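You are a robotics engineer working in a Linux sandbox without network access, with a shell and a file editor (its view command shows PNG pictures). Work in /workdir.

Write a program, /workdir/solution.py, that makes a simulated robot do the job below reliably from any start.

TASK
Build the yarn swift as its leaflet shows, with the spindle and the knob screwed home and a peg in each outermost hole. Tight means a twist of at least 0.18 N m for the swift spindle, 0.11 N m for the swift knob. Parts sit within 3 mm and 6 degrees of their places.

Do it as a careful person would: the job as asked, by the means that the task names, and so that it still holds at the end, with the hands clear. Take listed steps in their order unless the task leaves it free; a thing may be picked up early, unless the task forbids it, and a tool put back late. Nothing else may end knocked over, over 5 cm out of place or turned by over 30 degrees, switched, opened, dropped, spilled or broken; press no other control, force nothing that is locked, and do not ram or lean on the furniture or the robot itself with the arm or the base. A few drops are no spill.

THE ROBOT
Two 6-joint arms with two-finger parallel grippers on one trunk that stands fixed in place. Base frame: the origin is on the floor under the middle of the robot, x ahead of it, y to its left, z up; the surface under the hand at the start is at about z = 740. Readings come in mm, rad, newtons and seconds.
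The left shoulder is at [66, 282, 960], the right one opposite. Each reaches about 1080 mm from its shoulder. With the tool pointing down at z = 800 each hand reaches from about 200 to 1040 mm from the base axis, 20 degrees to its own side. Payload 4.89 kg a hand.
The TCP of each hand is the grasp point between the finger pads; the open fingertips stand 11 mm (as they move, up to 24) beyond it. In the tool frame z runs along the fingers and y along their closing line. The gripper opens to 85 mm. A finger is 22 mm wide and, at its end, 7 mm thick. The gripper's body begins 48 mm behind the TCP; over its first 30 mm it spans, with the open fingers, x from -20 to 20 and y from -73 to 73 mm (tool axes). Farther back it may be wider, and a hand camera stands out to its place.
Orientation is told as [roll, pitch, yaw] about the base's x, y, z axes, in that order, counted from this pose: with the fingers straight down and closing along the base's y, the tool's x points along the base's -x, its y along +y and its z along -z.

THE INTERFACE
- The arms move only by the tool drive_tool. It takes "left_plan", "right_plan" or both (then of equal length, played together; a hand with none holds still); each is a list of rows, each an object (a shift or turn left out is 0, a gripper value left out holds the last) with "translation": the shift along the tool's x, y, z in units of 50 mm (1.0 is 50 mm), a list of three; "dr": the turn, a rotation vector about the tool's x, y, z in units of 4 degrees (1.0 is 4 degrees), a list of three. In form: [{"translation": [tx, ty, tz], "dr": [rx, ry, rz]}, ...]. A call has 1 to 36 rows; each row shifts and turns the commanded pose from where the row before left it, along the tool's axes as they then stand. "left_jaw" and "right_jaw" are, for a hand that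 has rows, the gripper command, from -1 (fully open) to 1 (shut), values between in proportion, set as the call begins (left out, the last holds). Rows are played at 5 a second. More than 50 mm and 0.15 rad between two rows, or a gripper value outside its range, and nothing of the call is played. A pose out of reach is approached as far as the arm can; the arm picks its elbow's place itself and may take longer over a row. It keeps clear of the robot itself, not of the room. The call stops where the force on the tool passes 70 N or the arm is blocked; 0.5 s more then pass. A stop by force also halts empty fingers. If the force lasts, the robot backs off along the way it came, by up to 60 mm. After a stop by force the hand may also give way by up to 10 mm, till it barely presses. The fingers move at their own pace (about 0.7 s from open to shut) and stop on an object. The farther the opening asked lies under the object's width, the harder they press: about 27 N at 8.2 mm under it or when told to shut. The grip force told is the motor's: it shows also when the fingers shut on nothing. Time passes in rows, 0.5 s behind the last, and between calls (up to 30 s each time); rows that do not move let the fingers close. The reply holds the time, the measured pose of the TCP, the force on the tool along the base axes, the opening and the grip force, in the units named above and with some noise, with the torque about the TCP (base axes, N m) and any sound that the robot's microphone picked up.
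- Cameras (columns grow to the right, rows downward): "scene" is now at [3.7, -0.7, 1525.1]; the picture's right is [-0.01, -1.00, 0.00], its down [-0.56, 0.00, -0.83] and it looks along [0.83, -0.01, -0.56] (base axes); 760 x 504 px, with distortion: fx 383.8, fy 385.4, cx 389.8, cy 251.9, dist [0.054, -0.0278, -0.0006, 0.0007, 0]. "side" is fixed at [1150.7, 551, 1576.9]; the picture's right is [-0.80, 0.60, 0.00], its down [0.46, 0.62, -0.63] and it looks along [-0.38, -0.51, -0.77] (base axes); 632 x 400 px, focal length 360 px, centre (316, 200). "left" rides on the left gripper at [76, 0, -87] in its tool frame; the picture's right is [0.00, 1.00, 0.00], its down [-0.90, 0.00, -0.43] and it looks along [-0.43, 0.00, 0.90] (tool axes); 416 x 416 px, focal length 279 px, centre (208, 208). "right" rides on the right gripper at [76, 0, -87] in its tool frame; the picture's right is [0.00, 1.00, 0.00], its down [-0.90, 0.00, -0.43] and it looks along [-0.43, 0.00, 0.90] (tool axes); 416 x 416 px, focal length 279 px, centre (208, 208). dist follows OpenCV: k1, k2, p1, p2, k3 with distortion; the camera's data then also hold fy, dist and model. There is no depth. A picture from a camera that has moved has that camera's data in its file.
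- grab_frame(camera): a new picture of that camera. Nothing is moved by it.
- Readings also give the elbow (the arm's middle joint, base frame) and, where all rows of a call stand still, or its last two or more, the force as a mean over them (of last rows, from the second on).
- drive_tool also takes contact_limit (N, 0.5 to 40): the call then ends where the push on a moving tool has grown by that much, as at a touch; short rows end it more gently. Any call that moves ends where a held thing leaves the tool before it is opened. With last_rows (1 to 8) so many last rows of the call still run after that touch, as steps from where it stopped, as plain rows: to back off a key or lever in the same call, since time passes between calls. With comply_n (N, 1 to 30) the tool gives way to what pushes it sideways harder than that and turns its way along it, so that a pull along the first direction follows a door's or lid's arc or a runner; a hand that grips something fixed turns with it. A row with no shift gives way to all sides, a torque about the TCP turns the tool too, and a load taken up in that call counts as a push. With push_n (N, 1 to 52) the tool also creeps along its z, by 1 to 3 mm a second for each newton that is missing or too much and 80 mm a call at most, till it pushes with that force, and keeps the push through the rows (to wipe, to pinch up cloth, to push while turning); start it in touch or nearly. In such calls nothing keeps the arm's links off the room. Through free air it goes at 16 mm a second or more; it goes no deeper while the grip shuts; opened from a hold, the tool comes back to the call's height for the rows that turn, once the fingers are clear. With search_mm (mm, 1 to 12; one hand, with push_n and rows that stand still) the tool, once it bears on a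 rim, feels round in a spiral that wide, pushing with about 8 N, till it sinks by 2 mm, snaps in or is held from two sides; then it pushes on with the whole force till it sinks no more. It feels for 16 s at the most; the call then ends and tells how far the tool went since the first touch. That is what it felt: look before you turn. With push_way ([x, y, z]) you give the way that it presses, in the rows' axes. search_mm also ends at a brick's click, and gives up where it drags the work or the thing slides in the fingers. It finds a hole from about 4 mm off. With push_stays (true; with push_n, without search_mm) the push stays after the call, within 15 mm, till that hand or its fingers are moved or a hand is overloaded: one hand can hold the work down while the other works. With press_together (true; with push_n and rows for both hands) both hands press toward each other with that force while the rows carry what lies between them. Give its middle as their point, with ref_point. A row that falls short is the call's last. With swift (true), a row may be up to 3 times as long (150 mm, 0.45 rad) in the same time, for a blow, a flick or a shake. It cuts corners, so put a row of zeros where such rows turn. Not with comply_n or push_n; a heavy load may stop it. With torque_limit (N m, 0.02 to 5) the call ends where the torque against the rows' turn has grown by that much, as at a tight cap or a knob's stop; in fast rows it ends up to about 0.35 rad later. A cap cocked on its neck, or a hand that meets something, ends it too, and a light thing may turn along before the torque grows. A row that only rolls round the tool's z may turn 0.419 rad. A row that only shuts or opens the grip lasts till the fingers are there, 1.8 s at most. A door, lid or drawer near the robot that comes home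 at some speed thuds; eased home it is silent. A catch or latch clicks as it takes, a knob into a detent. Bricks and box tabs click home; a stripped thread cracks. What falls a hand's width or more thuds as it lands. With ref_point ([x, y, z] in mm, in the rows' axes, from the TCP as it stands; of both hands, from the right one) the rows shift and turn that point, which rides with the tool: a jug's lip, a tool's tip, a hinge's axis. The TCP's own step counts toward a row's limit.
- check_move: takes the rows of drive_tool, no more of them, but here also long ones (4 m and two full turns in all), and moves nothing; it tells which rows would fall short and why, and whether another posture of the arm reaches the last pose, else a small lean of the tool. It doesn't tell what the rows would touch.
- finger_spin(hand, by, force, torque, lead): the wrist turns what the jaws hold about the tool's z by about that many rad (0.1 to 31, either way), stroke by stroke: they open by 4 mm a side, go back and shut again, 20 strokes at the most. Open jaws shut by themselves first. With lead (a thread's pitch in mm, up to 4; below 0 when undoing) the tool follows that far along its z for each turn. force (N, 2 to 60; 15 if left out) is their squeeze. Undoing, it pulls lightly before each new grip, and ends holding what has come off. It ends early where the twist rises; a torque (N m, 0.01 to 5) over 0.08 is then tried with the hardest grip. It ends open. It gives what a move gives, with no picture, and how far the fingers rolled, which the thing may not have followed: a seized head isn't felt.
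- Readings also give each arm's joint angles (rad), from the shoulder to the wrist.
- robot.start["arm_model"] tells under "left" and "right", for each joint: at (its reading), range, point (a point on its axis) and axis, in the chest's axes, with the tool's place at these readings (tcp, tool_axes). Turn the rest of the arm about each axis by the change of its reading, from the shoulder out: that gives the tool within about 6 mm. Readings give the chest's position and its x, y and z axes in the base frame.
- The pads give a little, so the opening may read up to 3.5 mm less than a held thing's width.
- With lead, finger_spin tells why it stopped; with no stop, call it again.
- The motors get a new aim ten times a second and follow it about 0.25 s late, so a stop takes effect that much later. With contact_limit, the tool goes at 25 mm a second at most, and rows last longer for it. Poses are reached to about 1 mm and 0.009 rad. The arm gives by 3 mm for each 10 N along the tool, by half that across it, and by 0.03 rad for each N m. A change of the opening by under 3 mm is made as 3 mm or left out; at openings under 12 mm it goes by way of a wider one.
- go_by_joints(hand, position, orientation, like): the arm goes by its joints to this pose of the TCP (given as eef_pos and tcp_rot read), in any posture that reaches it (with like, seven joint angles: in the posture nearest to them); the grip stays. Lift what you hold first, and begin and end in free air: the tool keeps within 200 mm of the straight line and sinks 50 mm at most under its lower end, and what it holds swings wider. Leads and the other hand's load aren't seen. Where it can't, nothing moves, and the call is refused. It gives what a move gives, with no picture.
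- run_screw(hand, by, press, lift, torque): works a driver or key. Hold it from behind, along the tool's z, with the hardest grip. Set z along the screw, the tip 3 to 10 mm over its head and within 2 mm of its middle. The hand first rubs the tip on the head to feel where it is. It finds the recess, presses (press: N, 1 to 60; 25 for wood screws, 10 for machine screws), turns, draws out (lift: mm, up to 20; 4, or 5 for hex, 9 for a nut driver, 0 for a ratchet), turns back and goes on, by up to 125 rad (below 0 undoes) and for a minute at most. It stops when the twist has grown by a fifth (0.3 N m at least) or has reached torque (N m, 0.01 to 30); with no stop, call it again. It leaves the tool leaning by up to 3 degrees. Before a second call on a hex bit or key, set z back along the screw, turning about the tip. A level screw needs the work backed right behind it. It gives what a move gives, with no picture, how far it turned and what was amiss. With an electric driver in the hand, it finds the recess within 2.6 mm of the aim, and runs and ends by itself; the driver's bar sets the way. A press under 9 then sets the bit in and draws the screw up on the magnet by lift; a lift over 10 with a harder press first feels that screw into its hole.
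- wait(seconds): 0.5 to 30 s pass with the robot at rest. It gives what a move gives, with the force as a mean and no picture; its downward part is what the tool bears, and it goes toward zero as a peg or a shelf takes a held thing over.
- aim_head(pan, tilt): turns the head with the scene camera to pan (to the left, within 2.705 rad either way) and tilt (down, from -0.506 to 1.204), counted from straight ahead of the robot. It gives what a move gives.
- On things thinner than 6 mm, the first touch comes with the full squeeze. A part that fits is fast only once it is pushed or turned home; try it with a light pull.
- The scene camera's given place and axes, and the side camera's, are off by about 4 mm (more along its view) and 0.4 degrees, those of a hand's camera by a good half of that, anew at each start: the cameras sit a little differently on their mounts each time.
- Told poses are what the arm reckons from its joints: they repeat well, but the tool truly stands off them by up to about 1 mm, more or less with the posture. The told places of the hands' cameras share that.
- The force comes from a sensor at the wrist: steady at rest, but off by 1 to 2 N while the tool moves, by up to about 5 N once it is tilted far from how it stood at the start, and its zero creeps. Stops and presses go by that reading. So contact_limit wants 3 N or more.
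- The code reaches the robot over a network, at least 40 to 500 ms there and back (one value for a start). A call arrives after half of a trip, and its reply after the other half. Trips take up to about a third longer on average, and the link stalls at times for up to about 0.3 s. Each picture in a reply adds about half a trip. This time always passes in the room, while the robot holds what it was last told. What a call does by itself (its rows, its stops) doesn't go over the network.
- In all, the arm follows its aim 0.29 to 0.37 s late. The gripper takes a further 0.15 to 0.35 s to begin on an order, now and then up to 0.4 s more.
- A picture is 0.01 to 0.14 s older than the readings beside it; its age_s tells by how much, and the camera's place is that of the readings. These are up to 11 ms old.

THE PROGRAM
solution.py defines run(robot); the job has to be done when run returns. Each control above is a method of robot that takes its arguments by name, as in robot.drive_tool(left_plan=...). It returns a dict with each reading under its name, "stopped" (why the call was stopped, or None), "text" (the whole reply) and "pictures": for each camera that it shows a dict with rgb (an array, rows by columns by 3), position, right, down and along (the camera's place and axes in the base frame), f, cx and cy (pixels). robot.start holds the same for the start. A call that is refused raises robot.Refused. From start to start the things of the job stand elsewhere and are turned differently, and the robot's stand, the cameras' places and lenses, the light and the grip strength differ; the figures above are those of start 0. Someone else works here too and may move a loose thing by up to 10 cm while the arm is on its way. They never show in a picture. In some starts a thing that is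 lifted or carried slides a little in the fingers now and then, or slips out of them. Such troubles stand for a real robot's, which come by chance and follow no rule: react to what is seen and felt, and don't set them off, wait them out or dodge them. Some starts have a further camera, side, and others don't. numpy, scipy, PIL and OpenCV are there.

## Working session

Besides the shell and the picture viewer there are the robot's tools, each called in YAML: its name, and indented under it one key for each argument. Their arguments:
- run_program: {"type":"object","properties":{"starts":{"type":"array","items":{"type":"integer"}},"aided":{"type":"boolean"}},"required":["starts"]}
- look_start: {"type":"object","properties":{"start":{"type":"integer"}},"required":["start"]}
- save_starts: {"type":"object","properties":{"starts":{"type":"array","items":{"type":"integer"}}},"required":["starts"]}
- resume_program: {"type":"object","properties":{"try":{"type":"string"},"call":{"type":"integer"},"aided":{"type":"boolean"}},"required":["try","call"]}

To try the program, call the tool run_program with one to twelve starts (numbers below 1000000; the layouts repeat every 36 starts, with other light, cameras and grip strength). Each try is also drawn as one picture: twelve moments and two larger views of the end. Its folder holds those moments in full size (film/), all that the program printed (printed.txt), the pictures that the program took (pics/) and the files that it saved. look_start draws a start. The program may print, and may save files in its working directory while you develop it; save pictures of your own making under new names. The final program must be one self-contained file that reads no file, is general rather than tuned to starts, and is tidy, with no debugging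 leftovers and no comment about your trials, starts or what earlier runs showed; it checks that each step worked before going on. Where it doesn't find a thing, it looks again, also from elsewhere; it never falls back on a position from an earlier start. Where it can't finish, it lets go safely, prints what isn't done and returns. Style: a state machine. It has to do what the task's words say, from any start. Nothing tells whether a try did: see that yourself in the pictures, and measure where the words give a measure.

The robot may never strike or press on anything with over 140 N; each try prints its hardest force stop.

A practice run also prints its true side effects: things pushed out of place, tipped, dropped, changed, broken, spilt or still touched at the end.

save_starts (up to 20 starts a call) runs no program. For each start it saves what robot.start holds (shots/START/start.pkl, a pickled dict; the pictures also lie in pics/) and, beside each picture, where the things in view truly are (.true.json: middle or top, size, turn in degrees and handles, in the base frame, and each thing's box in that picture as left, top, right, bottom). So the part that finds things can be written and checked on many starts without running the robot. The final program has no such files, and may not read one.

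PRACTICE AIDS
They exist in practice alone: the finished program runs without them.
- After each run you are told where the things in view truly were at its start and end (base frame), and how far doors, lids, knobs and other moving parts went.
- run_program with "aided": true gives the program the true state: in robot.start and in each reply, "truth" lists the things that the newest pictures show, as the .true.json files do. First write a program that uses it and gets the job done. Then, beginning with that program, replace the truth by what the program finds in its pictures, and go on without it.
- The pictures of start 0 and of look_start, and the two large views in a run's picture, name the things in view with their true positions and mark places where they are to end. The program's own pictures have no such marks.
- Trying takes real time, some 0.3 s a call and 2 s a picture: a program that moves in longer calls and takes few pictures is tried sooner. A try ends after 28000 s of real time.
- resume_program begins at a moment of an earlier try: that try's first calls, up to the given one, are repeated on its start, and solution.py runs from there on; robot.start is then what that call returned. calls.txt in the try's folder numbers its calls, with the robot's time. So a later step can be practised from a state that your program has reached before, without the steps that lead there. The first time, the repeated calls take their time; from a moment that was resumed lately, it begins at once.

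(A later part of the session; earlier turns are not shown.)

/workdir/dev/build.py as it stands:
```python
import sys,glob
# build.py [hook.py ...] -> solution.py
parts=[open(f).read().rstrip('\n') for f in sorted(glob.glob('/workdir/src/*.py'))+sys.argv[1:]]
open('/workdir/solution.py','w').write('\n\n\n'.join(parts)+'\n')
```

```bash
cd /workdir && cat src/g_skills.py
```

```text
# --------------------------------------------------------------------------
# Skills: looking, picking, placing and screwing
# --------------------------------------------------------------------------

NUDGES = np.vstack([np.zeros((2, 3)), ring(1.2, 0, 5), ring(2.2, 0, 7)])  # tried in turn where a part does not go in
# A light push (N) and the shifts, along and across the carrier, under which a part finds its way off a rim.
NOTCH_SWAY = 3, ((0, 0), (1, 0), (1, 1), (0, 1), (-1, 1), (-1, 0), (-1, -1), (0, -1), (1, -1), (1, 0), (0, 0), (0, 0))
PEG_SWAY = 5, tuple((along, 0) for along in (0, 1, 2, 2, 1, 0, -1, -2, -2, -1, 0, 0))
SLIDES = (0, 0), (5, 0), (10, 0), (0, 12), (0, -12), (3, 25), (3, -25)  # in the fingers: mm down, degrees round
ARM_SWINGS = np.array([0] + [way * angle for angle in (3, 6, 9, 13, 18, 24, 31, 38) for way in (1, -1)]) * DEG


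@dataclass
class Seat:
    """A part's place on the part that carries it, or on the board if there is none.

    Coming down, the part meets its hole or notch at the height entry and is let go at the height drop.
    Should it come down on the rim, the hand feels round for the hole; a carrier too loose for that has a sway.
    """
    carrier: Part
    offset: np.ndarray
    entry: float = 0.0
    drop: float = 0.0
    sway: tuple = None

    @property
    def pose(self):
        return self.carrier.pose @ self.offset if self.carrier else self.offset

    def goals(self, shape):
        return goals_at(shape, [(moved(self.pose, UP * self.drop), 0.0)])


class Worker:
    def __init__(self, robot):
        self.robot, self.scene = robot, Scene()
        self.hands = [Hand(robot, "left", 1), Hand(robot, "right", -1)]
        self.planner = Planner(self.scene, self.hands)
        self.pressing = None  # the hand that holds the feet down
        self.variants = itertools.cycle((0, 1, -1))  # each survey looks from elsewhere than the last

    # Moving

    def park(self, hand):
        if not hand.is_parked:
            self.go(hand, hand.rest)

    def go(self, hand, end, gap=None):
        """Takes the hand through free air. The fingers open on the way if there is room, else at its end."""
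        gap = hand.gap if gap is None else gap
        opens_late = gap > hand.gap + 1 and self.planner.room(hand, hand.tool, gap) < 12
        for on_the_way in [hand.gap] if opens_late else [gap, min(gap, hand.gap)]:
            route = self.planner.path(hand, end, on_the_way)
            if route:
                break
        else:
            raise Setback(f"there is no clear way for the {hand.name} hand")
        hand.drive(*route, step=25 if hand.held else 45, gap=on_the_way if abs(on_the_way - hand.gap) > 1 else None)
        if norm(hand.tool[:3, 3] - end[:3, 3]) > 2:
            hand.drive(end)
        if norm(hand.tool[:3, 3] - end[:3, 3]) > 5:
            raise Setback(f"the {hand.name} hand fell short")
        if gap > on_the_way + 1:
            hand.set_gap(gap)

    def travel(self, hand, end, gap=None):
        other = self.planner.other(hand)
        if other is not self.pressing and not other.held:
            self.park(other)
        self.go(hand, end, gap)

    # Looking

    def picture(self, hand):
        reply = self.robot.grab_frame(camera=hand.name)
        return View(reply["pictures"][hand.name], hand.camera, self.scene.board, hand)

    def pictures_from(self, hand, tools):
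        views = []
        for tool in tools:
            self.travel(hand, tool, None if hand.held else WIDEST)
            views.append(self.picture(hand))
        return views

    def look_at(self, part, count=2):
        """Close pictures of a part, by the hand that sees it best."""
        distance = 250 if part.shape.is_bar else 215 if part.shape is PEG else 190
        if part.shape.is_bar:
            points = carry(part.pose, grid((-0.5, 0, 0.5), (-0.5, 0.5), [0]) * part.shape.size)
        else:
            points = carry(part.pose, part.shape.surface[::len(part.shape.surface) // 12])
        points += (part.position + 2 * UP) - points.mean(0)
        options = [(*self.planner.viewpoints(hand, points, distance, count, [part], -0.2 * part.shape.is_bar), hand)
                   for hand in self.hands]
        cost, tools, hand = min(options, key=lambda option: option[0] + 0.7 * option[2].is_parked)
        if not np.isfinite(cost):
            raise Setback(f"the {part.name} lies where the hands cannot look at it", part)
        return self.pictures_from(hand, tools)

    def overview(self, hand, variant=0):
        """Pictures from above of the hand's half of the board; each variant looks from elsewhere."""
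        tools = []
        for x, y in ((-110, 330), (90, 330), (90, 110), (-110, 110)):
            point = self.scene.board.position + [x, y * hand.side, 0]
            for lean in range(15 * (x > 0), 50, 8):
                rotation = turn(LEFT * -lean * DEG) @ turn(UP * variant * 1.1 * hand.side) @ TOOL_DOWN
                eye = CAMERA_MOUNT[:3, 3] + (400 - 20 * variant) * CAMERA_MOUNT[:3, :3] @ unit([0, -0.22, 1])
                tool = pose(point - rotation @ eye, rotation)
                if Posture(hand.side, tool).reachable and self.planner.room(hand, tool, WIDEST) > 20:
                    tools.append(tool)
                    break
        return self.pictures_from(hand, tools)

    def calibrate(self, hand, views):
        """Learns how the hand's camera really sits, from a bar seen from five sides."""
        scene = self.scene
        for shape in (ARM, CROSS_FOOT)[::hand.side]:
            target = Part("bar", shape)
            if search(target, views, [], scene.board) > 0.7 and abs(target.axis[2]) > 0.99:
                break
        else:
            raise Setback("no bar lies flat for checking the camera")
        target.pose = rested(target, scene.board)
        tools = []
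        for azimuth, back, height in ((-100, 30, 165), (-50, 90, 215), (0, 30, 165), (50, 90, 215), (100, 30, 165)):
            options = [pose(target.position + [-back - more, 0, height], turn(UP * azimuth * DEG) @ TOOL_DOWN)
                       for more in (0, 40, 80)]
            tools += [tool for tool in options if Posture(hand.side, tool).reachable][:1]
        if fit([target], self.pictures_from(hand, tools), (), RESTING, (10, 8, 5, 3, 2, 2), hand.camera) < 0.7:
            hand.camera.correction = np.eye(4)
            raise Setback(f"the {hand.name} camera could not be checked")

    def find_missing(self, views):
        """Looks for the parts whose places are not known: on the board, on other things, and in their seats."""
        scene = self.scene
        for part in scene.loose():
            finds = []
            for lift in (0, 20, 45, 70) if part.pose is None else ():
                finds.append((search(part, views, scene.things(scene.leaflet), scene.board, lift), part.pose))
                if finds[-1][0] > 0.72:
                    break
            if finds:
                part.pose = max(finds, key=first)[1]
            if part.pose is None and part.seat and part.seat.carrier in scene.built:
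                height = self.height_in_seat(part, part.seat, best_views(views, part.seat.pose[:3, 3]))
                part.pose = None if height is None else moved(part.seat.pose, UP * height)

    def survey(self, views=None):
        """Brings the whole scene up to date."""
        scene = self.scene
        for variant in itertools.islice(self.variants, 3):
            views = views or [view for hand in self.hands for view in self.overview(hand, variant)]
            if scene.built and self.refit_swift(views) < GOOD_FIT:
                self.find_swift(views)
            for part in scene.loose():
                if part.pose is not None and self.refit(part, best_views(views, part.position)) < GOOD_FIT:
                    part.pose = None
            if scene.holder.pose is not None:
                self.refit(scene.holder, best_views(views, scene.holder.position))
            self.find_missing(views)
            missing = [part for part in scene.parts if part.pose is None]
            if not missing:
                return views
            views = None
        raise Setback(f"the {missing[0].name} is nowhere to be seen")

    def others(self, *parts):
        scene = self.scene
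        return scene.things(scene.leaflet, scene.board, *parts, *(hand.held for hand in self.hands))

    def refit(self, part, views, *without):
        """Fits a part that should lie as it did, within a few mm of where it is believed to be."""
        return fit([part], views, self.others(part, *without), (3, 3, *RESTING[2:5], 0.05), (8, 5, 3, 2))

    def refit_swift(self, views):
        """Fits what is built: the feet with what is fast on them, then the arms, which turn freely."""
        foot, built = self.scene.foot, self.scene.built
        turning = [part for part in built if part.shape in (ARM, PEG)]
        fast, fits = [part for part in built if part not in turning], []
        level = UP * (rested(foot, self.scene.board)[2, 3] - foot.position[2])
        for shift, reaches, least, doubt in ((2, (5, 3, 2), 40, 0.0), (15, (16, 10, 5, 3, 2), 80, 0.08)):
            trial = [Part(part.name, part.shape, moved(part.pose, level)) for part in fast]
            leeway = (shift, shift, 0.2, *RESTING[3:5], shift / 60)
            score = fit(trial, views, self.others(*built) + turning, leeway, reaches, least=least)
            fits.append((score - doubt, trial))
            if fits[-1][0] > 0.75:
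                break
        score, trial = max(fits, key=first)
        if score > GOOD_FIT - 0.1:
            for part in turning:
                part.pose = moved(part.pose, trial[0].position - foot.position)
            for part, fitted in zip(fast, trial):
                part.pose = fitted.pose
        poses, trials = [part.pose for part in turning], []
        for angle in ARM_SWINGS if turning else ():
            for part, at in zip(turning, poses):
                part.pose = turned(at, turn(UP * angle), foot.position)
            trials.append((fit(turning, views, self.others(), (0.005, 0.005, *RESTING[2:])),
                           [part.pose for part in turning]))
            if trials[-1][0] > 0.65:
                break
        for part, at in zip(turning, max(trials + [(GOOD_FIT - 0.1, poses)], key=first)[1]):
            part.pose = at
        return score

    def find_swift(self, views):
        """Looks for what is built, should it have been moved as a whole."""
        scene, trials = self.scene, []
        poses, cells = [part.pose for part in scene.built], work_area(scene.board)
        for shape, height in ((SWIFT_FOOT, 18), (ARM, 72)):
            known = [part for part in scene.loose() if part.pose is not None]
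            image = colour_map(views, shape.colour, cells, [BOARD_TOP + height], known)
            for x, y, yaw in peaks(image, cells, *shape.size[:2], np.arange(0, np.pi, 3 * DEG), 3):
                change = turned(np.eye(4), turn(UP * wrap(yaw - bearing(poses[0][:3, 0]), np.pi / 2)), poses[0][:3, 3])
                for part, at in zip(scene.built, poses):
                    part.pose = moved(change @ at, [x - poses[0][0, 3], y - poses[0][1, 3], 0])
                trials.append((self.refit_swift(views), [part.pose for part in scene.built]))
        score, found = max(trials, key=first, default=(0.0, poses))
        for part, at in zip(scene.built, found if score > GOOD_FIT else poses):
            part.pose = at

    def locate(self, part):
        """Finds out from close by how a loose part lies."""
        scene = self.scene
        for _ in range(4):
            if part.pose is None:
                self.survey()
            views, before = self.look_at(part, 3 if part.shape in (SPINDLE, KNOB) else 2), part.pose
            lift = max(carry(before, part.shape.surface)[:, 2].min() - ground(scene.board, part.position), 0)
            yaw = bearing(part.lengthwise)
            for _ in range(3):
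                spot = part.middle
                score = recognise(part, views, self.others(part), scene.board, spot, yaw, lift)
                if norm((part.middle - spot)[:2]) < 4:
                    break
            if score > GOOD_FIT + 0.1 and norm(part.position - before[:3, 3]) < 20:
                part.misses.clear()
                return
            if score < GOOD_FIT + 0.1:
                part.misses.append(before[:3, 3])
                search(part, views, self.others(part), scene.board)
        raise Setback(f"the {part.name} could not be made out", part)

    def height_in_seat(self, part, seat, views):
        """How far above its seat the part is seen to sit, or None if it is not there or is askew."""
        trials = []
        for height in (0, seat.entry / 2, seat.entry):
            trial = Part(part.name, part.shape, moved(seat.pose, UP * height))
            trials.append((fit([trial], views, self.others(part), (2, 2, 5, 0.04, 0.04, 0.04), (6, 4, 3, 2)), trial))
        score, best = max(trials, key=first)
        error = best.position - seat.pose[:3, 3]
        askew = angle_between(best.axis, seat.pose[:3, 2]) > (2.5 if part.shape.is_bar else 8) * DEG
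        centred = norm(error[:2]) < (5 if part.shape in (SPINDLE, PEG) else 2.5)
        seen = score > (FAINT_FIT if part.shape is SPINDLE else GOOD_FIT)
        return error[2] if seen and centred and not askew else None

    # Picking and placing

    def grasp(self, move):
        """Checks once more that the part is there, and shuts the fingers on it."""
        hand, part, grip = move.hand, move.part, move.grip
        self.planner.tried.append((hand, part.pose @ inverse(grip.at)))
        self.travel(hand, backed(part.pose @ inverse(grip.at), APPROACH), move.opening)
        seen, views = Part(part.name, part.shape, part.pose), [self.picture(hand)]
        score = fit([seen], views, self.others(part), (0.4, 0.4, 0.4, 1e-5, 1e-5, 0.02), (8, 5, 3, 2))
        rival = farther_along(part, views, self.others(part))[0]
        if score < max(GOOD_FIT - 0.1, rival - 0.08) or norm(seen.position - part.position) > 5:
            raise Setback(f"the {part.name} is not where it was")
        part.pose = moved(seen.pose, UP * (part.position[2] - seen.position[2]))
        tool = part.pose @ inverse(grip.at)
        hand.drive(backed(tool, 30))
        if hand.drive(tool, step=4, contact_limit=6) and norm(hand.tool[:3, 3] - tool[:3, 3]) > 2:
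            hand.drive(backed(tool, APPROACH), step=15)
            raise Setback(f"the fingers met something on their way to the {part.name}")
        hand.set_gap(0)
        if not -3.5 < hand.gap - grip.width < 2.5:
            hand.set_gap(move.opening)
            hand.drive(backed(tool, APPROACH), step=15)
            raise Setback(f"the fingers did not get the {part.name} right")
        held, hand.origin = inverse(hand.tool) @ part.pose, part.pose
        held[1, 3] = grip.at[1, 3]
        hand.take(part, pose(held[:3, 3], grip.at[:3, :3]))

    def pick(self, move):
        self.grasp(move)
        self.lift(move.hand)

    def shove(self, part):
        """Pushes a part that cannot be gripped where it lies into the open; tells whether there was a way."""
        plan = None if self.scene.in_holder(part) else self.planner.shove(part)
        if plan:
            hand, tool, shift = plan
            self.planner.tried.append((hand, tool))
            self.travel(hand, backed(tool, APPROACH), 0.0)
            hand.drive(backed(tool, 20), step=4, contact_limit=6)
            hand.drive(tool, step=2, contact_limit=4)
            if norm(hand.tool[:3, 3] - tool[:3, 3]) < 3:
                hand.drive(moved(hand.aim, shift), step=4, contact_limit=8)
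                part.pose = moved(part.pose, (hand.tool - tool)[:3, 3] * [1, 1, 0] - 3 * unit(shift))
                hand.drive(moved(hand.aim, -3 * unit(shift)))
            self.withdraw(hand, APPROACH)
        return bool(plan)

    def turn_over(self, give, take):
        self.pick(give)
        self.travel(give.hand, give.goal @ inverse(give.hand.grip))
        self.refit_grip(give.hand, self.picture(give.hand))
        self.grasp(take)
        self.release(give.hand)
        self.put_down(take.hand, take.goal)

    def lift(self, hand):
        """Raises the held part to where it can be carried, and off the spindle if it is on it."""
        part, spindle = hand.held, self.scene.spindle
        rise = CARRY_HEIGHT
        if spindle in self.scene.built and norm((part.position - spindle.position)[:2]) < 25:
            rise = max(spindle.position[2] + 60 - carry(part.pose, part.shape.surface)[:, 2].min(), 10)
        hand.drive(moved(hand.aim, UP * rise), step=10)

    def refit_grip(self, hand, view):
        """Sees how the held part sits, which may have slid along the pads or swung; returns how well it fits."""
        part, believed, closing = hand.held, hand.held.pose, hand.tool[:3, 1]

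        def fitted(guess, leeway, frame):
            part.pose = guess
            return fit([part], [view], (), leeway, frame=frame), part.pose

        leeway = (1.5, 0.6, 0.4, 0.005, 0.015, 0.005) if part.shape.is_bar else (0.5, 0.6, 0.4, 0.005, 0.008, 0.005)
        score, at = fitted(hand.tool @ hand.taken, leeway, hand.tool[:3, :3] @ hand.level)
        at = at if score > GOOD_FIT - 0.1 else believed
        pads = backed(hand.tool, 5 - fingertip(hand.gap))[:3, 3]
        slid = [fitted(moved(turned(believed, turn(closing * angle * DEG), pads), -UP * slide),
                       (2.5, 0.7, 4, 0.005, 0.08, 0.005), axes(UP, np.cross(closing, UP)))
                for slide, angle in (SLIDES if score < 0.8 else ())]
        better, other = max(slid, key=first, default=(0.0, at))
        if better > max(score + 0.16, GOOD_FIT + 0.1):
            at, hand.taken = other, inverse(hand.tool) @ other
        hand.grip, part.pose = inverse(hand.tool) @ at, at
        return max(score, better)

    def sight(self, hand, seat, hover):
        """Pictures of the seat from beside it, where the held part does not hide it, and from over it."""
        mouth = seat.pose[:3, 3] + UP * (seat.entry + hand.held.shape.surface[:, 2].min())

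        def off_view(tool):
            x, y, z = carry(inverse(tool @ CAMERA_MOUNT), mouth[None])[0]
            return abs(abs(x / z) - 0.22) + abs(y / z + 0.3)

        asides = sorted((moved(hover, shift) for shift in ring(62, 10, 12)), key=off_view)
        asides = (tool for tool in asides if Posture(hand.side, tool).reachable and self.planner.is_clear(hand, tool))
        return self.pictures_from(hand, [*itertools.islice(asides, 1), hover])

    def refit_seat(self, part, seat, views):
        """Where the part's seat is now. The arms dip under a peg, so its hole is taken from its arm alone."""
        score = self.refit_swift(views)
        if part.shape is not PEG:
            if score < GOOD_FIT - 0.1:
                raise Setback("the swift is not where it was")
            return seat.pose
        arm = Part("arm", ARM, seat.carrier.pose)
        if fit([arm], views, self.others(seat.carrier), (1.5, 1.5, 1, 0.003, 0.02, 0.02)) < GOOD_FIT - 0.15:
            raise Setback("the arm is not where it was")
        return arm.pose @ seat.offset

    def aim_at(self, hand, at):
        """Brings the held part to a pose, its lower end as exactly as the arm's steps allow."""
        hand.drive(at @ inverse(hand.grip), step=10)
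        end = np.array([[0, 0, hand.held.shape.surface[:, 2].min()]])
        for _ in range(2):
            error = (carry(at, end) - carry(hand.held.pose, end))[0] * [1, 1, 0]
            if np.abs(error).max() > 0.55:
                hand.drive(moved(hand.aim, np.round(error)))

    def lower(self, hand, height, step):
        """Goes straight down till the held part is at this height or touches; tells whether it touched."""
        way = hand.held.position[2] - height
        return way > 0.5 and hand.drive(moved(hand.aim, -UP * way), step=step, contact_limit=4)

    def come_down(self, hand, seat, level):
        """Lowers the held part from just over its seat, whose height is level; tells whether it went in."""
        part, bottom = hand.held, level + (seat.drop - 1 if seat.drop else -4)
        home = level + seat.drop + min((seat.entry - seat.drop) / 2, 3)
        if not self.lower(hand, level + max(seat.entry - 6, seat.drop - 1), 1.0):
            self.lower(hand, bottom, 2.0)
        if part.position[2] > home and seat.sway:
            force, shifts = seat.sway
            hand.press_down(force, shifts @ seat.carrier.pose[:3, :2].T)
            if part.position[2] < level - 4:
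                hand.drive(moved(hand.aim, UP * (level - 3 - part.position[2])), step=3)
        elif part.position[2] > home:
            touch = part.position[2]
            hand.press_down(8, np.zeros((6, 3)))
            if home < part.position[2] < touch - 3:
                self.lower(hand, bottom, 2.0)
            if part.position[2] > home:
                hand.press_down(8, np.zeros((1, 3)), search_mm=4)
        return part.position[2] < home

    def set_in(self, hand, seat, goal):
        """Brings the held part down into its seat, turned as in goal. A try that fails may shift the seat."""
        part = hand.held
        twist = pose(rotation=seat.pose[:3, :3].T @ goal[:3, :3])
        for nudge in NUDGES if seat.sway else NUDGES[:3]:
            hover = moved(seat.pose @ twist, UP * max(seat.entry + 22, CARRY_HEIGHT)) @ inverse(hand.grip)
            views = self.sight(hand, seat, hover)
            held_as_believed = self.refit_grip(hand, views[-1]) > max(GOOD_FIT, farther_along(part, views[-1:], ())[0])
            at = self.refit_seat(part, seat, views) @ twist
            tool = moved(at, UP * (seat.drop + 2)) @ inverse(hand.grip)
            if not Posture(hand.side, tool).reachable or self.planner.room(hand, tool, hand.gap, part) < -2:
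                raise Setback(f"the {part.name} has shifted too far in the fingers")
            self.aim_at(hand, moved(at, UP * (seat.entry + 4) + nudge))
            if self.come_down(hand, seat, at[2, 3]):
                return
            hand.drive(moved(hand.aim, UP * (at[2, 3] + seat.entry + 8 - part.position[2])), step=8)
            if not held_as_believed:
                break
        raise Setback(f"the {part.name} does not go into its place")

    def release(self, hand):
        part, width = hand.held, hand.gap
        inside = fingertip(width) - carry(hand.grip, part.shape.surface[::3])[:, 2].min()
        hand.let_go(width + 10)
        self.withdraw(hand, min(max(inside + 10, 25), 75))

    def withdraw(self, hand, distance):
        hand.drive(backed(hand.aim, distance), step=15)

    def put_down(self, hand, goal):
        part = hand.held
        self.travel(hand, moved(goal, UP * CARRY_HEIGHT) @ inverse(hand.grip))
        self.refit_grip(hand, self.picture(hand))
        into_holder = self.scene.in_holder(Part(part.name, part.shape, goal))
        for nudge in NUDGES:
            self.aim_at(hand, moved(goal, UP * (19 if into_holder else 9) + nudge))
            self.lower(hand, goal[2, 3] - 8, 1.5)
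            if not into_holder or part.position[2] < goal[2, 3] + 5:
                break
            hand.drive(moved(hand.aim, UP * 7), step=8)
        self.release(hand)
        part.pose = goal

    # Screwing

    def press_feet(self, hand, tool):
        above = moved(tool, 4 * UP)
        self.planner.tried.append((hand, tool))
        self.travel(hand, backed(above, 70), 0.0)
        self.pressing = hand
        hand.drive(backed(above, 20), step=15)
        too_early = hand.drive(above, step=4, contact_limit=5)
        if too_early or not hand.drive(moved(tool, -6 * UP), step=1.5, contact_limit=4):
            raise Setback("the fingers did not come down on the foot")
        hand.press_down(15, np.zeros((8, 3)), push_stays=True)

    def free_feet(self):
        hand, self.pressing = self.pressing, None
        if hand:
            hand.drive(moved(hand.aim, 5 * UP), backed(moved(hand.aim, 5 * UP), 70), step=15)
            self.park(hand)

    def screw(self, part, depth, lead, torque, undo=False):
        """One hand holds the feet while the other turns the part down; tells whether it came tight.

        The fingertips reach depth below the part's middle.
        """
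        scene, width = self.scene, part.shape.band[2]

        def place():
            return np.append(scene.foot.position[:2], part.position[2] - depth + fingertip(width))

        options = []
        for hand in self.hands:
            tool = with_roll(hand.side, place(), -UP, 0.0)
            cost, press = self.planner.hold(self.planner.other(hand), tool)
            options.append((cost + Posture(hand.side, backed(tool, APPROACH)).strain(), hand, tool, press))
        cost, hand, tool, press = min(options, key=first)
        if not np.isfinite(cost):
            raise Setback(f"there is no room to hold the feet and turn the {part.name}")
        self.press_feet(self.planner.other(hand), press)
        self.travel(hand, backed(tool, 65), width + 16)
        self.refit_swift([self.picture(hand)])
        tool = pose(place(), tool[:3, :3])
        hand.drive(backed(tool, 35))
        if hand.drive(tool, step=4, contact_limit=6):
            self.withdraw(hand, 65)
            raise Setback(f"the fingers met something on their way to the {part.name}")
        if undo:
            hand.spin(-4 * np.pi, -lead, 0.5)
        tight = any(hand.spin(by, lead, torque) for by in (28, 20, 14))
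        self.withdraw(hand, 75)
        self.free_feet()
        return tight
```

```bash
cd /workdir && cat src/h_job.py
```

```text
# --------------------------------------------------------------------------
# The job, as a state machine
# --------------------------------------------------------------------------

class State(Enum):
    """The value of each state says what is still to do in it."""
    SURVEY = "find the parts"
    CHOOSE_SITE = "choose a place on the board"
    FOOT = "lay down the swift foot"
    CROSS_FOOT = "lay the cross foot into it"
    SPINDLE = "stand the spindle in the feet"
    TIGHTEN_SPINDLE = "screw the spindle home"
    LOWER_WASHER = "put on the lower washer"
    LOWER_ARM = "put on the lower arm"
    UPPER_ARM = "put on the upper arm"
    UPPER_WASHER = "put on the upper washer"
    KNOB = "start the knob on the spindle"
    TIGHTEN_KNOB = "screw the knob home"
    PEGS = "stand a peg in each outermost hole"
    INSPECT = "check the swift"
    DONE = "nothing"


MAX_SETBACKS = 7  # in one state
# Heights over the swift foot's middle: as the part stands on its thread, and screwed home.
SPINDLE_HEIGHTS, KNOB_HEIGHTS = (44.5, 38.5), (90.0, 83.0)
SPINDLE_TORQUE, KNOB_TORQUE = 0.27, 0.17


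class Job(Worker):
    def __init__(self, robot):
        super().__init__(robot)
        self.state_of = {}  # in which each built part was put in
        self.calibrated, self.cocked = [], False
        self.state, self.setbacks = State.SURVEY, Counter()

    def run(self):
        while self.state is not State.DONE:
            try:
                self.state = getattr(self, "do_" + self.state.name.lower())()
            except (Setback, self.robot.Refused) as setback:
                if not self.recover(setback):
                    return self.give_up()
        print("The yarn swift is built.")

    # The states. Each returns the next one, or raises a Setback.

    def do_survey(self):
        scene = self.scene
        for hand in self.hands:
            self.park(hand)
        self.robot.aim_head(pan=0.1 * (-1) ** self.setbacks[self.state] * self.setbacks[self.state], tilt=0.75)
        picture = self.robot.grab_frame(camera="scene")["pictures"]["scene"]
        if find_board(scene.board, View(picture, Camera(), scene.board)) < 0.3:
            raise Setback("the board is not to be seen")
        scene.leaflet.pose, views = scene.board.pose, []
        for hand in self.hands:
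            own = self.overview(hand)
            if hand not in self.calibrated:
                self.calibrate(hand, own)
                self.calibrated.append(hand)
            views += own
        fit([scene.board], views, (), RESTING)
        scene.leaflet.pose = scene.board.pose
        views = self.survey(views)
        tell_feet_apart(scene.foot, scene.cross_foot, views, self.others(scene.foot, scene.cross_foot))
        find_holder(scene.holder, scene.pegs, views, self.others())
        return State.CHOOSE_SITE

    def do_choose_site(self):
        self.scene.choose_site()
        return State.FOOT

    def do_foot(self):
        scene, foot = self.scene, self.scene.foot
        self.clear_site(foot)
        move = self.fetch(foot, Seat(None, scene.site))
        self.put_down(move.hand, move.goal)
        self.locate(foot)
        if foot.axis[2] < 0.999 or norm(foot.position - scene.site[:3, 3]) > 15:
            raise Setback("the swift foot does not lie flat in its place")
        self.record(foot)
        return State.CROSS_FOOT

    def do_cross_foot(self):
        scene = self.scene
        if norm(scene.foot.position - scene.site[:3, 3]) > 25:
            scene.built.clear()
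            self.survey()
            return State.CHOOSE_SITE
        self.clear_site(scene.cross_foot)
        self.install(scene.cross_foot, Seat(scene.foot, CROSSWISE, entry=18, drop=3, sway=NOTCH_SWAY))
        return State.SPINDLE

    def do_spindle(self):
        self.install(self.scene.spindle, self.on_axis(SPINDLE_HEIGHTS[0], entry=9))
        return State.TIGHTEN_SPINDLE

    def do_tighten_spindle(self):
        self.tighten(self.scene.spindle, SPINDLE_HEIGHTS, depth=24, lead=1.0, torque=SPINDLE_TORQUE)
        return State.LOWER_WASHER

    def do_lower_washer(self):
        self.install(self.nearest(self.scene.washers), self.on_axis(43, entry=44))
        return State.LOWER_ARM

    def do_lower_arm(self):
        arm = max(self.loose_of(self.scene.arms), key=lambda part: part.axis[2])
        self.install(arm, self.on_axis(55, entry=36))
        return State.UPPER_ARM

    def do_upper_arm(self):
        self.align_arms()
        lower = next(arm for arm in self.scene.arms if arm in self.scene.built)
        self.install(self.nearest(self.scene.arms), Seat(lower, CROSSWISE, entry=28, drop=3))
        return State.UPPER_WASHER

    def do_upper_washer(self):
        self.install(self.nearest(self.scene.washers), self.on_axis(67, entry=20))
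        return State.KNOB

    def do_knob(self):
        self.align_arms()
        self.install(self.scene.knob, self.on_axis(KNOB_HEIGHTS[0], entry=4))
        return State.TIGHTEN_KNOB

    def do_tighten_knob(self):
        self.tighten(self.scene.knob, KNOB_HEIGHTS, depth=6, lead=1.25, torque=KNOB_TORQUE)
        return State.PEGS

    def do_pegs(self):
        self.align_arms()
        self.install(*self.next_peg())
        if self.loose_of(self.scene.pegs):
            self.setbacks[State.PEGS] = 0
            return State.PEGS
        return State.INSPECT

    def do_inspect(self):
        self.refit_swift(self.look_at(self.scene.built[4], 3))
        self.align_arms()
        views = [view for hand in self.hands for view in self.overview(hand)]
        self.refit_swift(views)
        state = self.check_built(views)
        for hand in self.hands:
            self.park(hand)
        return state or State.DONE

    # What the states have in common

    def on_axis(self, height, entry):
        return Seat(self.scene.foot, pose(UP * height), entry)

    def loose_of(self, parts):
        return [part for part in parts if part not in self.scene.built]

    def nearest(self, parts):
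        """Of these, the loose part that the growing swift would hem in first."""
        return min(self.loose_of(parts), key=self.scene.room_for_swift)

    def clear_site(self, but):
        for _ in range(8):
            if not self.scene.in_the_way(but):
                return
            part = self.scene.in_the_way(but)[0]
            self.locate(part)
            self.put_aside(part)
        raise Setback("the place for the swift does not come clear")

    def record(self, part):
        self.scene.built.append(part)
        self.state_of[part] = self.state

    def next_peg(self):
        """The next peg and its hole. Opposite holes follow each other, to keep the arms level."""
        holes = [Seat(arm, face_up(arm.axis) @ pose((end * PEG_RADIUS, 0, 43.5)), entry=14, sway=PEG_SWAY)
                 for arm in self.scene.arms for end in (1, -1)]
        pegs = self.loose_of(self.scene.pegs)
        taken = [peg.position for peg in self.scene.pegs if peg not in pegs]
        holes = [hole for hole in holes if all(norm(hole.pose[:3, 3] - place) > 30 for place in taken)]
        for peg, hole in itertools.product(pegs, holes):
            if norm(peg.position - hole.pose[:3, 3]) < 20:
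                return peg, hole
        holes = sorted(holes, key=lambda hole: sum(other.carrier is hole.carrier for other in holes))

        def effort(peg, hole):
            return min(sum(max(norm(place[:2] - [60, 420 * side]) - 800, 0) ** 2
                           for place in (peg.position, hole.pose[:3, 3])) for side in (1, -1))

        return min(itertools.permutations(pegs), key=lambda order: sum(map(effort, order, holes)))[0], holes[0]

    def places_aside(self, part, upper):
        """Where the part may be put aside, with its axis as near to upper as it can rest: [(pose, cost)].

        A bar that lies on its side is put on its edge, so that it tips over the right way.
        """
        shape, flat = part.shape, face_up(upper)[:3, :3]
        if shape.is_bar:
            rolls = (0,) if abs(part.axis[2]) > abs(part.pose[2, 1]) else (48, -48)
            ways = [turn(UP * yaw * DEG) @ turn(AHEAD * roll * DEG) @ flat
                    for yaw in range(0, 180, 30) for roll in rolls]
        elif shape is WASHER or shape is KNOB and upper[2] > 0.7:
            ways = [np.eye(3)]
        else:
            ways = [turn(UP * yaw * DEG) @ turn(LEFT * np.pi / 2) for yaw in range(0, 360, 45)]
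        return [place for way in ways for place in self.scene.free_places(part, way)]

    def direct_move(self, part, seat):
        """The move that brings the part into its seat, or None. The knob is turned at once, so it is held straight."""
        grips = [grip for grip in grips_on(part) if not (part.shape is KNOB and grip.lean)]
        return self.planner.move(part, seat.goals(part.shape), seat.entry + 25, grips)

    def way_on(self, part, at, seat):
        """The cost of the next move towards the seat, were the part put aside at this pose."""
        here, part.pose = part.pose, at
        if part.shape is KNOB and at[2, 2] < 0.5:
            move = self.planner.move(part, goals_at(KNOB, self.places_aside(part, UP)), CARRY_HEIGHT, grips_on(part))
        else:
            move = self.direct_move(part, seat)
        part.pose = here
        return move.cost if move else 12.0

    def move_aside(self, part, seat):
        """The move that puts the part down at a free spot, or None; with a seat, so that the way on is easy."""
        on_side = part.shape.is_bar and abs(part.axis[2]) < abs(part.pose[2, 1])
        uppers = (UP, AHEAD) if part.shape is KNOB else [seat.pose[:3, 2] if seat and on_side else part.axis]
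        for upper in uppers:
            places = self.places_aside(part, upper)
            if seat and not on_side:
                places = [(at, cost + self.way_on(part, at, seat)) for at, cost in places]
            for grips in (grips_on(part), end_grips(part)):
                move = self.planner.move(part, goals_at(part.shape, places), CARRY_HEIGHT, grips)
                if move:
                    return move
        return None

    def put_aside(self, part, seat=None, depth=0):
        """Puts the part aside; or moves what keeps the fingers from it; or slides it to where they have room."""
        hindrance, room = self.planner.hindrance(part)
        move = self.move_aside(part, seat) if room > -1 or depth else None
        if move:
            self.pick(move)
            self.put_down(move.hand, move.goal)
        elif self.swing_arms_from(part):
            self.put_aside(part, seat, depth)
            self.align_arms()
        elif room < 30 and depth < 2:
            self.locate(hindrance)
            self.put_aside(hindrance, None, depth + 1)
        elif not self.shove(part):
            raise Setback(f"the fingers cannot get at the {part.name}")

    def fetch(self, part, seat):
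        """Picks the part up by a grip that fits its seat, first moving whatever stands against that."""
        for attempt in range(5):
            self.locate(part)
            free = self.planner.hindrance(part)[1] > -1
            move = self.direct_move(part, seat) if free else None
            if move and move.cost < 6 + 4 * attempt:
                self.pick(move)
                return move
            moves = None
            if free and part.shape.is_bar and part.axis @ seat.pose[:3, 2] < -0.7:
                moves = self.planner.handover(part, goals_at(part.shape, self.places_aside(part, seat.pose[:3, 2])))
            if moves:
                self.turn_over(*moves)
            else:
                self.put_aside(part, seat)
        raise Setback(f"no grip was found for the {part.name}")

    def install(self, part, seat):
        """Brings a part into its seat, unless it is there already, and sees that it sits."""
        part.seat = seat
        if norm(part.position - seat.pose[:3, 3]) > 12 or not self.is_seated(part):
            move = self.fetch(part, seat)
            self.set_in(move.hand, seat, move.goal)
            if part.shape is KNOB:
                move.hand.spin(2 * np.pi, 1.25, KNOB_TORQUE)
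                self.withdraw(move.hand, APPROACH)
            else:
                self.release(move.hand)
            if not self.is_seated(part):
                raise Setback(f"the {part.name} does not sit right", part)
        self.record(part)

    def is_seated(self, part):
        seat = part.seat
        before, part.pose = part.pose, seat.pose
        views = self.look_at(part)
        self.refit_swift(views)
        height = self.height_in_seat(part, seat, views)
        threaded = part.shape in (KNOB, SPINDLE)
        seated = height is not None and (-9 if threaded else -4) < height < (2 if part.shape.is_bar else 3.5)
        part.pose = moved(seat.pose, UP * height * threaded) if seated else before
        return seated

    def tighten(self, part, heights, **thread):
        """Screws a part down till the twist is reached, and sees that it has gone all the way."""
        undo, self.cocked = self.cocked, False
        tight = self.screw(part, undo=undo, **thread)
        seat = self.on_axis(heights[1], entry=heights[0] - heights[1])
        views = self.look_at(part, 3)
        self.refit_swift(views)
        height = self.height_in_seat(part, seat, views)
        if height is None:
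            raise Setback(f"the {part.name} does not stand straight")
        if height > 3 or not tight:
            part.pose, self.cocked = moved(seat.pose, UP * height), tight
            raise Setback(f"the {part.name} is not screwed home")
        part.pose, part.seat = seat.pose, seat

    def align_arms(self):
        """Turns the arms back over the feet where they have swung away."""
        self.turn_arms(bearing(self.scene.foot.pose[:3, 0]), np.pi, 2 * DEG)

    def swing_arms_from(self, part):
        """Turns the arms so that a part near them lies midway between two; tells whether that was needed."""
        offset = part.position - self.scene.foot.position
        near = norm(offset) < 280 and any(arm in self.scene.built for arm in self.scene.arms)
        return near and self.turn_arms(bearing(offset) + np.pi / 4, np.pi / 2, 10 * DEG)

    def turn_arms(self, goal, period, tolerance):
        """Turns the built arms to a bearing, give or take a period; tells whether they had to be turned."""
        scene = self.scene
        arms = [part for part in scene.built if part.shape is ARM]
        for attempt in range(6):
            error = wrap(goal - bearing(arms[0].pose[:3, 0]), period)
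            if abs(error) < tolerance:
                return attempt > 0
            change = turned(np.eye(4), turn(UP * np.clip(error, -0.5, 0.5)), arms[0].position)
            hand, tool = self.planner.turning(arms, change)
            self.travel(hand, backed(tool, APPROACH), 46.0)
            if hand.drive(tool, step=4, contact_limit=6):
                self.withdraw(hand, APPROACH)
                raise Setback("the fingers met something on their way to the arm")
            hand.set_gap(24.0)
            hand.drive(*(turned(tool, turn(turn_vector(change[:3, :3]) * share), arms[0].position)
                         for share in (0.25, 0.5, 0.75, 1)), step=4)
            hand.set_gap(44.0)
            self.withdraw(hand, APPROACH)
            for part in scene.built:
                if part.shape in (ARM, PEG):
                    part.pose = change @ part.pose
            self.refit_swift(self.look_at(arms[0]))
        raise Setback("the arms do not stay where they are turned")

    def check_built(self, views):
        """Takes the parts that have left their seats off the list; returns the state that puts them back."""
        scene = self.scene
        for part in scene.built[:0:-1]:
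            covered = part.shape is not PEG and part is not scene.built[-1]
            if covered or self.refit(Part(part.name, part.shape, part.pose), views, part) > GOOD_FIT:
                continue
            if not self.is_seated(part):
                scene.built.remove(part)
                part.pose = None
                self.survey()
                return self.check_built(views) or self.state_of[part]
        return None

    # When things go wrong

    def make_safe(self):
        """Frees the feet, puts down whatever is held, and parks the hands."""
        self.free_feet()
        for hand in self.hands:
            if hand.held:
                self.lift(hand)
                part = hand.held
                goals = goals_at(part.shape, self.places_aside(part, part.axis) + [(hand.origin, 4.0)])
                cost, goal = self.planner.delivery(hand, part, Grip(hand.grip, hand.gap, 0, 0), goals, CARRY_HEIGHT, 0)
                if np.isfinite(cost):
                    self.put_down(hand, goal)
                else:
                    self.lower(hand, TABLE_TOP, 4.0)
                    self.release(hand)
            elif not hand.is_parked and hand.tool[2, 3] < 930:
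                self.withdraw(hand, 30)
        for hand in self.hands:
            self.park(hand)

    def recover(self, setback):
        """Gets the hands clear and looks at everything afresh; tells whether to go on."""
        while True:
            print(f"Setback while trying to {self.state.value}: {setback}")
            self.setbacks[self.state] += 1
            if self.setbacks[self.state] > MAX_SETBACKS:
                return False
            try:
                if getattr(setback, "part", None) in self.scene.loose():
                    setback.part.pose = None
                self.make_safe()
                if self.state is not State.SURVEY:
                    self.state = self.check_built(self.survey()) or self.state
                return True
            except (Setback, self.robot.Refused) as further:
                setback = further

    def give_up(self):
        try:
            self.make_safe()
        except (Setback, self.robot.Refused) as setback:
            print(f"The hands could not be parked: {setback}")
        states = list(State)
        print("Not done: " + "; ".join(state.value for state in states[states.index(self.state):-1]) + ".")


def run(robot):
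    Job(robot).run()
```

```bash
cd /workdir && cat dev/trace.py dev/resume.py dev/tr.py | head -260; ls runs/033_start150/pics | sed -n 1,400p | awk -F_ '$1>=250 && $1<=300' | grep png | tr '\n' ' '; ls runs/033_start150/film
```

```text
# ---- development hook: logs to trace.txt, saves views
import time as _time, pickle as _pickle, traceback as _tb
np.set_printoptions(precision=1, suppress=True, linewidth=170)
_LOG = []; _VIEWS = []; _TRUTH = {}; _T0 = _time.process_time(); _J = [None]; _N = [0]; _SIM = [0]
def _log(*a): _LOG.append(f"[c{_N[0]} v{len(_VIEWS)} t{_SIM[0]:.0f} cpu{_time.process_time()-_T0:.0f}] " + " ".join(str(x) for x in a))
def _p(at): return 'None' if at is None else f"{at[:3,3]} tilt{angle_between(at[:3,2],UP)/DEG:.1f} yaw{bearing(at[:3,0])/DEG:.1f}"
class _Spy:
    def __init__(s, r): s.r = r; s.start = r.start; s.Refused = r.Refused
    def __getattr__(s, n):
        def f(**k):
            if _SIM[0] > LIMIT: raise TimeoutError('dev limit')
            _N[0] += 1; rep = getattr(s.r, n)(**k); _SIM[0] = rep.get('time', _SIM[0])
            if n == 'finger_spin': _log('   spin', k, '->', rep['stopped'], rep.get('fingers rolled'), 'z', rep[k['hand']+'_eef_pos'][2])
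            elif 'search_mm' in k: _log('   FEEL', rep['stopped'], [l for l in rep['text'].split('\n') if 'first touch' in l], 'z %.1f' % [h for h in _J[0].hands if h.name + '_plan' in k][0].tool[2, 3], [rep[h + '_eef_pos'] for h in ('left', 'right') if h + '_plan' in k])
            elif rep.get('stopped') and 'as was asked' not in rep['stopped']: _log('   STOP', rep['stopped'])
            if rep.get('heard'): _log('   HEARD', rep['heard'])
            if n == 'grab_frame': s.pic = rep['pictures'][k['camera']]; s.truth = rep.get('truth')
            return rep
        return f
def _true(part):
    T = _J[0].robot.truth
    if not T or part.pose is None: return ''
    c = [t for t in T if t['name'].split()[-1] == part.name.split()[-1]]
    if not c: return ''
    t = min(c, key=lambda t: norm(np.array(t['centre']) - part.position))
    return f" | truth-est {np.array(t['centre']) - part.position} tilt{t['tilt']} yaw{t['yaw']}"
def _wrap(cls, name, after=None, before=None):
    old = getattr(cls, name)
    def new(self, *a, **k):
        if before: before(self, *a, **k)
        r = old(self, *a, **k)
        if after: after(self, r, *a, **k)
        return r
    setattr(cls, name, new)
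def _pic(s, v, h):
    _VIEWS.append(dict(pic={k: x for k, x in s.robot.pic.items() if k != 'rgb'}, green=(h.camera.green, h.camera.brightness), cam=h.name, corr=h.camera.correction, tool=h.tool, gap=h.gap, state=s.state.name, truth=s.robot.truth,
        held=s.scene.parts.index(h.held) if h.held else None, poses=[p.pose for p in s.scene.parts + [s.scene.holder, s.scene.board]], built=[s.scene.parts.index(p) for p in s.scene.built]))
_wrap(Worker, 'picture', _pic)
_wrap(Worker, 'calibrate', lambda s, r, h, v: _log('calibrated', h.name, h.camera.correction[:3, 3], turn_vector(h.camera.correction[:3, :3]) / DEG))
_wrap(Worker, 'survey', lambda s, r, *a: _log('survey', '; '.join(f"{p.name} {p.position.round()} t{angle_between(p.axis,UP)/DEG:.0f}" for p in s.scene.loose())))
_wrap(Worker, 'locate', lambda s, r, p: _log(' located', p.name, _p(p.pose), _true(p)))
_wrap(Worker, 'pick', lambda s, r, m: _log(' picked gap', m.hand.gap), lambda s, m: _log(' pick', m.part.name, m.hand.name, f'lean{m.grip.lean/DEG:.0f} cost{m.cost:.1f} open{m.opening:.0f} grip', m.grip.at[:3, 3], 'goal', _p(m.goal)))
_wrap(Worker, 'refit_swift', lambda s, r, v: _log(f'  swift {r:.2f}', _p(s.scene.foot.pose), _true(s.scene.foot), *[f'armyaw{bearing(p.pose[:3,0])/DEG:.1f}' for p in s.scene.built[4:5]]))
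def _g0(s, h, v): s._g = h.grip
_wrap(Worker, 'refit_grip', lambda s, r, h, v: _log('  grip change', h.grip[:3, 3] - s._g[:3, 3], turn_vector(h.grip[:3, :3] @ s._g[:3, :3].T) / DEG, 'score %.2f' % r, _true(h.held)), _g0)
_wrap(Worker, 'aim_at', lambda s, r, h, at: _log('  aimed err', h.held.position - at[:3, 3], 'at', at[:3, 3]))
_wrap(Worker, 'lower', lambda s, r, h, z, st: _log(f'  lower to {z:.1f}: touched {r} z {h.held.position[2]:.1f}'))
_wrap(Worker, 'height_in_seat', lambda s, r, p, seat, *a: _log(' height_in_seat', p.name, r if r is None else round(r, 1), _true(p)))
_wrap(Worker, 'press_feet', lambda s, r, h, t: _log(' pressing', h.name, _p(h.tool), 'off', h.tool[:3, 3] - t[:3, 3]))
_wrap(Worker, 'turn_over', None, lambda s, g, t: _log(' turn over', g.hand.name, g.grip.at[:3, 3], t.hand.name, t.grip.at[:3, 3]))
_wrap(Worker, 'come_down', lambda s, r, h, seat, z: _log(f'  came down {r} {h.held.position[2] - z:.1f}'))
_wrap(Job, 'put_aside', None, lambda s, p, *a: _log(' put aside', p.name))
_wrap(Planner, 'turning', lambda s, r, a, c: _log(' align by %.1f' % (turn_vector(c[:3, :3])[2] / DEG)))
_wrap(Scene, 'choose_site', lambda s, r: _log('site', _p(s.site), [p.name for p in s.in_the_way(s.foot)]))
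_wrap(Job, 'recover', None, lambda s, e: _log('SETBACK', e))
for _s in State:
    if _s is not State.DONE: _wrap(Job, 'do_' + _s.name.lower(), None, lambda s: (_log('==', s.state.name), _snap(s)))
_SNAPS = []
def _snap(j):
    sc = j.scene; al = sc.parts + [sc.holder, sc.board, sc.leaflet]
    _SNAPS.append(dict(call=_N[0], state=j.state.name, poses=[p.pose for p in al], built=[al.index(p) for p in sc.built], site=sc.site,
        seats={al.index(p): (al.index(s.carrier) if s.carrier else None, s.offset, s.entry, s.drop, j.state_of[p].name) for p in sc.built[1:] for s in [p.seat]},
        cams=[(h.camera.correction, h.camera.green, h.camera.brightness) for h in j.hands], tools=[(h.tool, h.aim, h.gap) for h in j.hands]))
RESUME = None; LIMIT = 1850
def run(robot):
    if RESUME:
        sn = _pickle.loads(RESUME)
        for h, (t, a, g) in zip(('left', 'right'), sn['tools']):
            robot.start.setdefault(h + '_eef_pos', t[:3, 3]); robot.start.setdefault(h + '_finger_gap', g)
            robot.start.setdefault(h + '_tcp_rot', Rotation.from_matrix(t[:3, :3] @ TOOL_DOWN).as_euler('xyz'))
    j = _J[0] = Job(_Spy(robot)); j.robot.truth = None
    if RESUME:
        sc = j.scene; al = sc.parts + [sc.holder, sc.board, sc.leaflet]; _N[0] = sn['call']
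        for p, at in zip(al, sn['poses']): p.pose = at
        sc.built = [al[i] for i in sn['built']]; sc.site = sn['site']; j.state = State[sn['state']]
        for i, (c, o, e, d, st) in sn['seats'].items(): al[i].seat = Seat(None if c is None else al[c], o, e, d); j.state_of[al[i]] = State[st]
        for h, c, t in zip(j.hands, sn['cams'], sn['tools']): h.camera.correction, h.camera.green, h.camera.brightness = c; h.track(t[1])
    try: j.run()
    except Exception: _log(_tb.format_exc()); print('CRASH', _tb.format_exc()[-200:])
    finally:
        _log('end rss', __import__('resource').getrusage(0).ru_maxrss // 1024); open('trace.txt', 'w').write('\n'.join(_LOG) + '\n'); _pickle.dump(dict(views=_VIEWS, snaps=_SNAPS), open('trace.pkl', 'wb'))
import sys,pickle,os
# resume.py RUN STATE [n] -> solution.py that continues from that state; prints the call number
sn=[s for s in pickle.load(open(sys.argv[1]+'/trace.pkl','rb'))['snaps'] if s['state']==sys.argv[2]][int(sys.argv[3]) if len(sys.argv)>3 else 0]
open('/tmp/res_hook.py','w').write('RESUME = %r\n'%pickle.dumps(sn))
os.system('python /workdir/dev/build.py /workdir/dev/trace.py /tmp/res_hook.py '+' '.join(sys.argv[4:])); print('call',sn['call'])
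import pickle,glob,json,sys,numpy as np,cv2
sys.path.insert(0,'/workdir/dev'); import data
class H:
    pass
class Run:
    def __init__(s,S,name):
        s.S=S; s.dir=glob.glob('/workdir/runs/'+name)[0]; d=pickle.load(open(s.dir+'/trace.pkl','rb')); s.v=d['views']; s.snaps=d['snaps']
        s.files=[f for f in sorted(glob.glob(s.dir+'/pics/*.png'),key=lambda f:int(f.split('/')[-1].split('_')[0])) if not f.split('/')[-1].startswith('000') and 'scene' not in f]
        s.files=s.files[len(s.files)-len(s.v):]
        s.cams={c:S.Camera() for c in('left','right')}
    def scene(s,i):
        sc=s.S.Scene()
        for p,at in zip(sc.parts+[sc.holder,sc.board],s.v[i]['poses']): p.pose=at
        sc.leaflet.pose=sc.board.pose; sc.built=[sc.parts[k] for k in s.v[i]['built']]; return sc
    def view(s,i,sc=None):
        v=s.v[i]; sc=sc or s.scene(i); f=s.files[i]; pic=json.load(open(f[:-3]+'json')); pic['rgb']=cv2.imread(f)[...,::-1]
        if 'pic' in v: pic.update({k:x for k,x in v['pic'].items() if k!='rgb'})
        cam=s.cams[v['cam']]; cam.correction=v['corr']
        if 'green' in v: cam.green,cam.brightness=v['green']
        h=H(); h.tool,h.gap=v['tool'],v['gap']; h.held=sc.parts[v['held']] if v['held'] is not None else None
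        return s.S.View(pic,cam,sc.board,h)
def wire(S,view,parts,sc=4,about=None,size=110,color=(0,255,255)):
    im=cv2.resize(view.rgb.clip(0,255).astype(np.uint8),None,fx=sc,fy=sc,interpolation=cv2.INTER_CUBIC)
    for p in parts:
        for e in S.outline(view,p):
            for a in view.project(e.points)[0] if len(e.points) else []:
                cv2.circle(im,tuple(int(round(((c+.5)*sc-.5)*8)) for c in a),8,color,-1,cv2.LINE_AA,3)
    if about is not None:
        c=((view.project(np.array(about,float))[0]+.5)*sc).astype(int); h=size*sc//2
        im=np.pad(im,((h,h),(h,h),(0,0))); c=np.clip(c,0,416*sc); im=im[c[1]:c[1]+2*h,c[0]:c[0]+2*h]
    return im
def worker(S,run,snap):
    """a Job object in the state of a snapshot, without a robot"""
    class R: pass
    r=R(); r.start={}
    for h,(t,a,g) in zip(('left','right'),snap['tools']):
        r.start[h+'_eef_pos']=t[:3,3]; r.start[h+'_finger_gap']=g; r.start[h+'_tcp_rot']=S.Rotation.from_matrix(t[:3,:3]@S.TOOL_DOWN).as_euler('xyz')
    j=S.Job(r); sc=j.scene; al=sc.parts+[sc.holder,sc.board,sc.leaflet]
    for p,at in zip(al,snap['poses']): p.pose=at
    sc.built=[al[i] for i in snap['built']]; sc.site=snap['site']; j.state=S.State[snap['state']]
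    for i,(c,o,e,d,st) in snap['seats'].items(): al[i].seat=S.Seat(None if c is None else al[c],o,e,d)
    return j
250_left.png 252_left.png 254_left.png 256_left.png 258_left.png 265_left.png 267_left.png 275_left.png 277_left.png 280_left.png 282_left.png 284_left.png 286_left.png 292_left.png 294_left.png 00_0s.png
01_31s.png
02_53s.png
03_111s.png
04_166s.png
05_241s.png
06_307s.png
07_550s.png
08_758s.png
09_1079s.png
10_1197s.png
11_1343s.png
```

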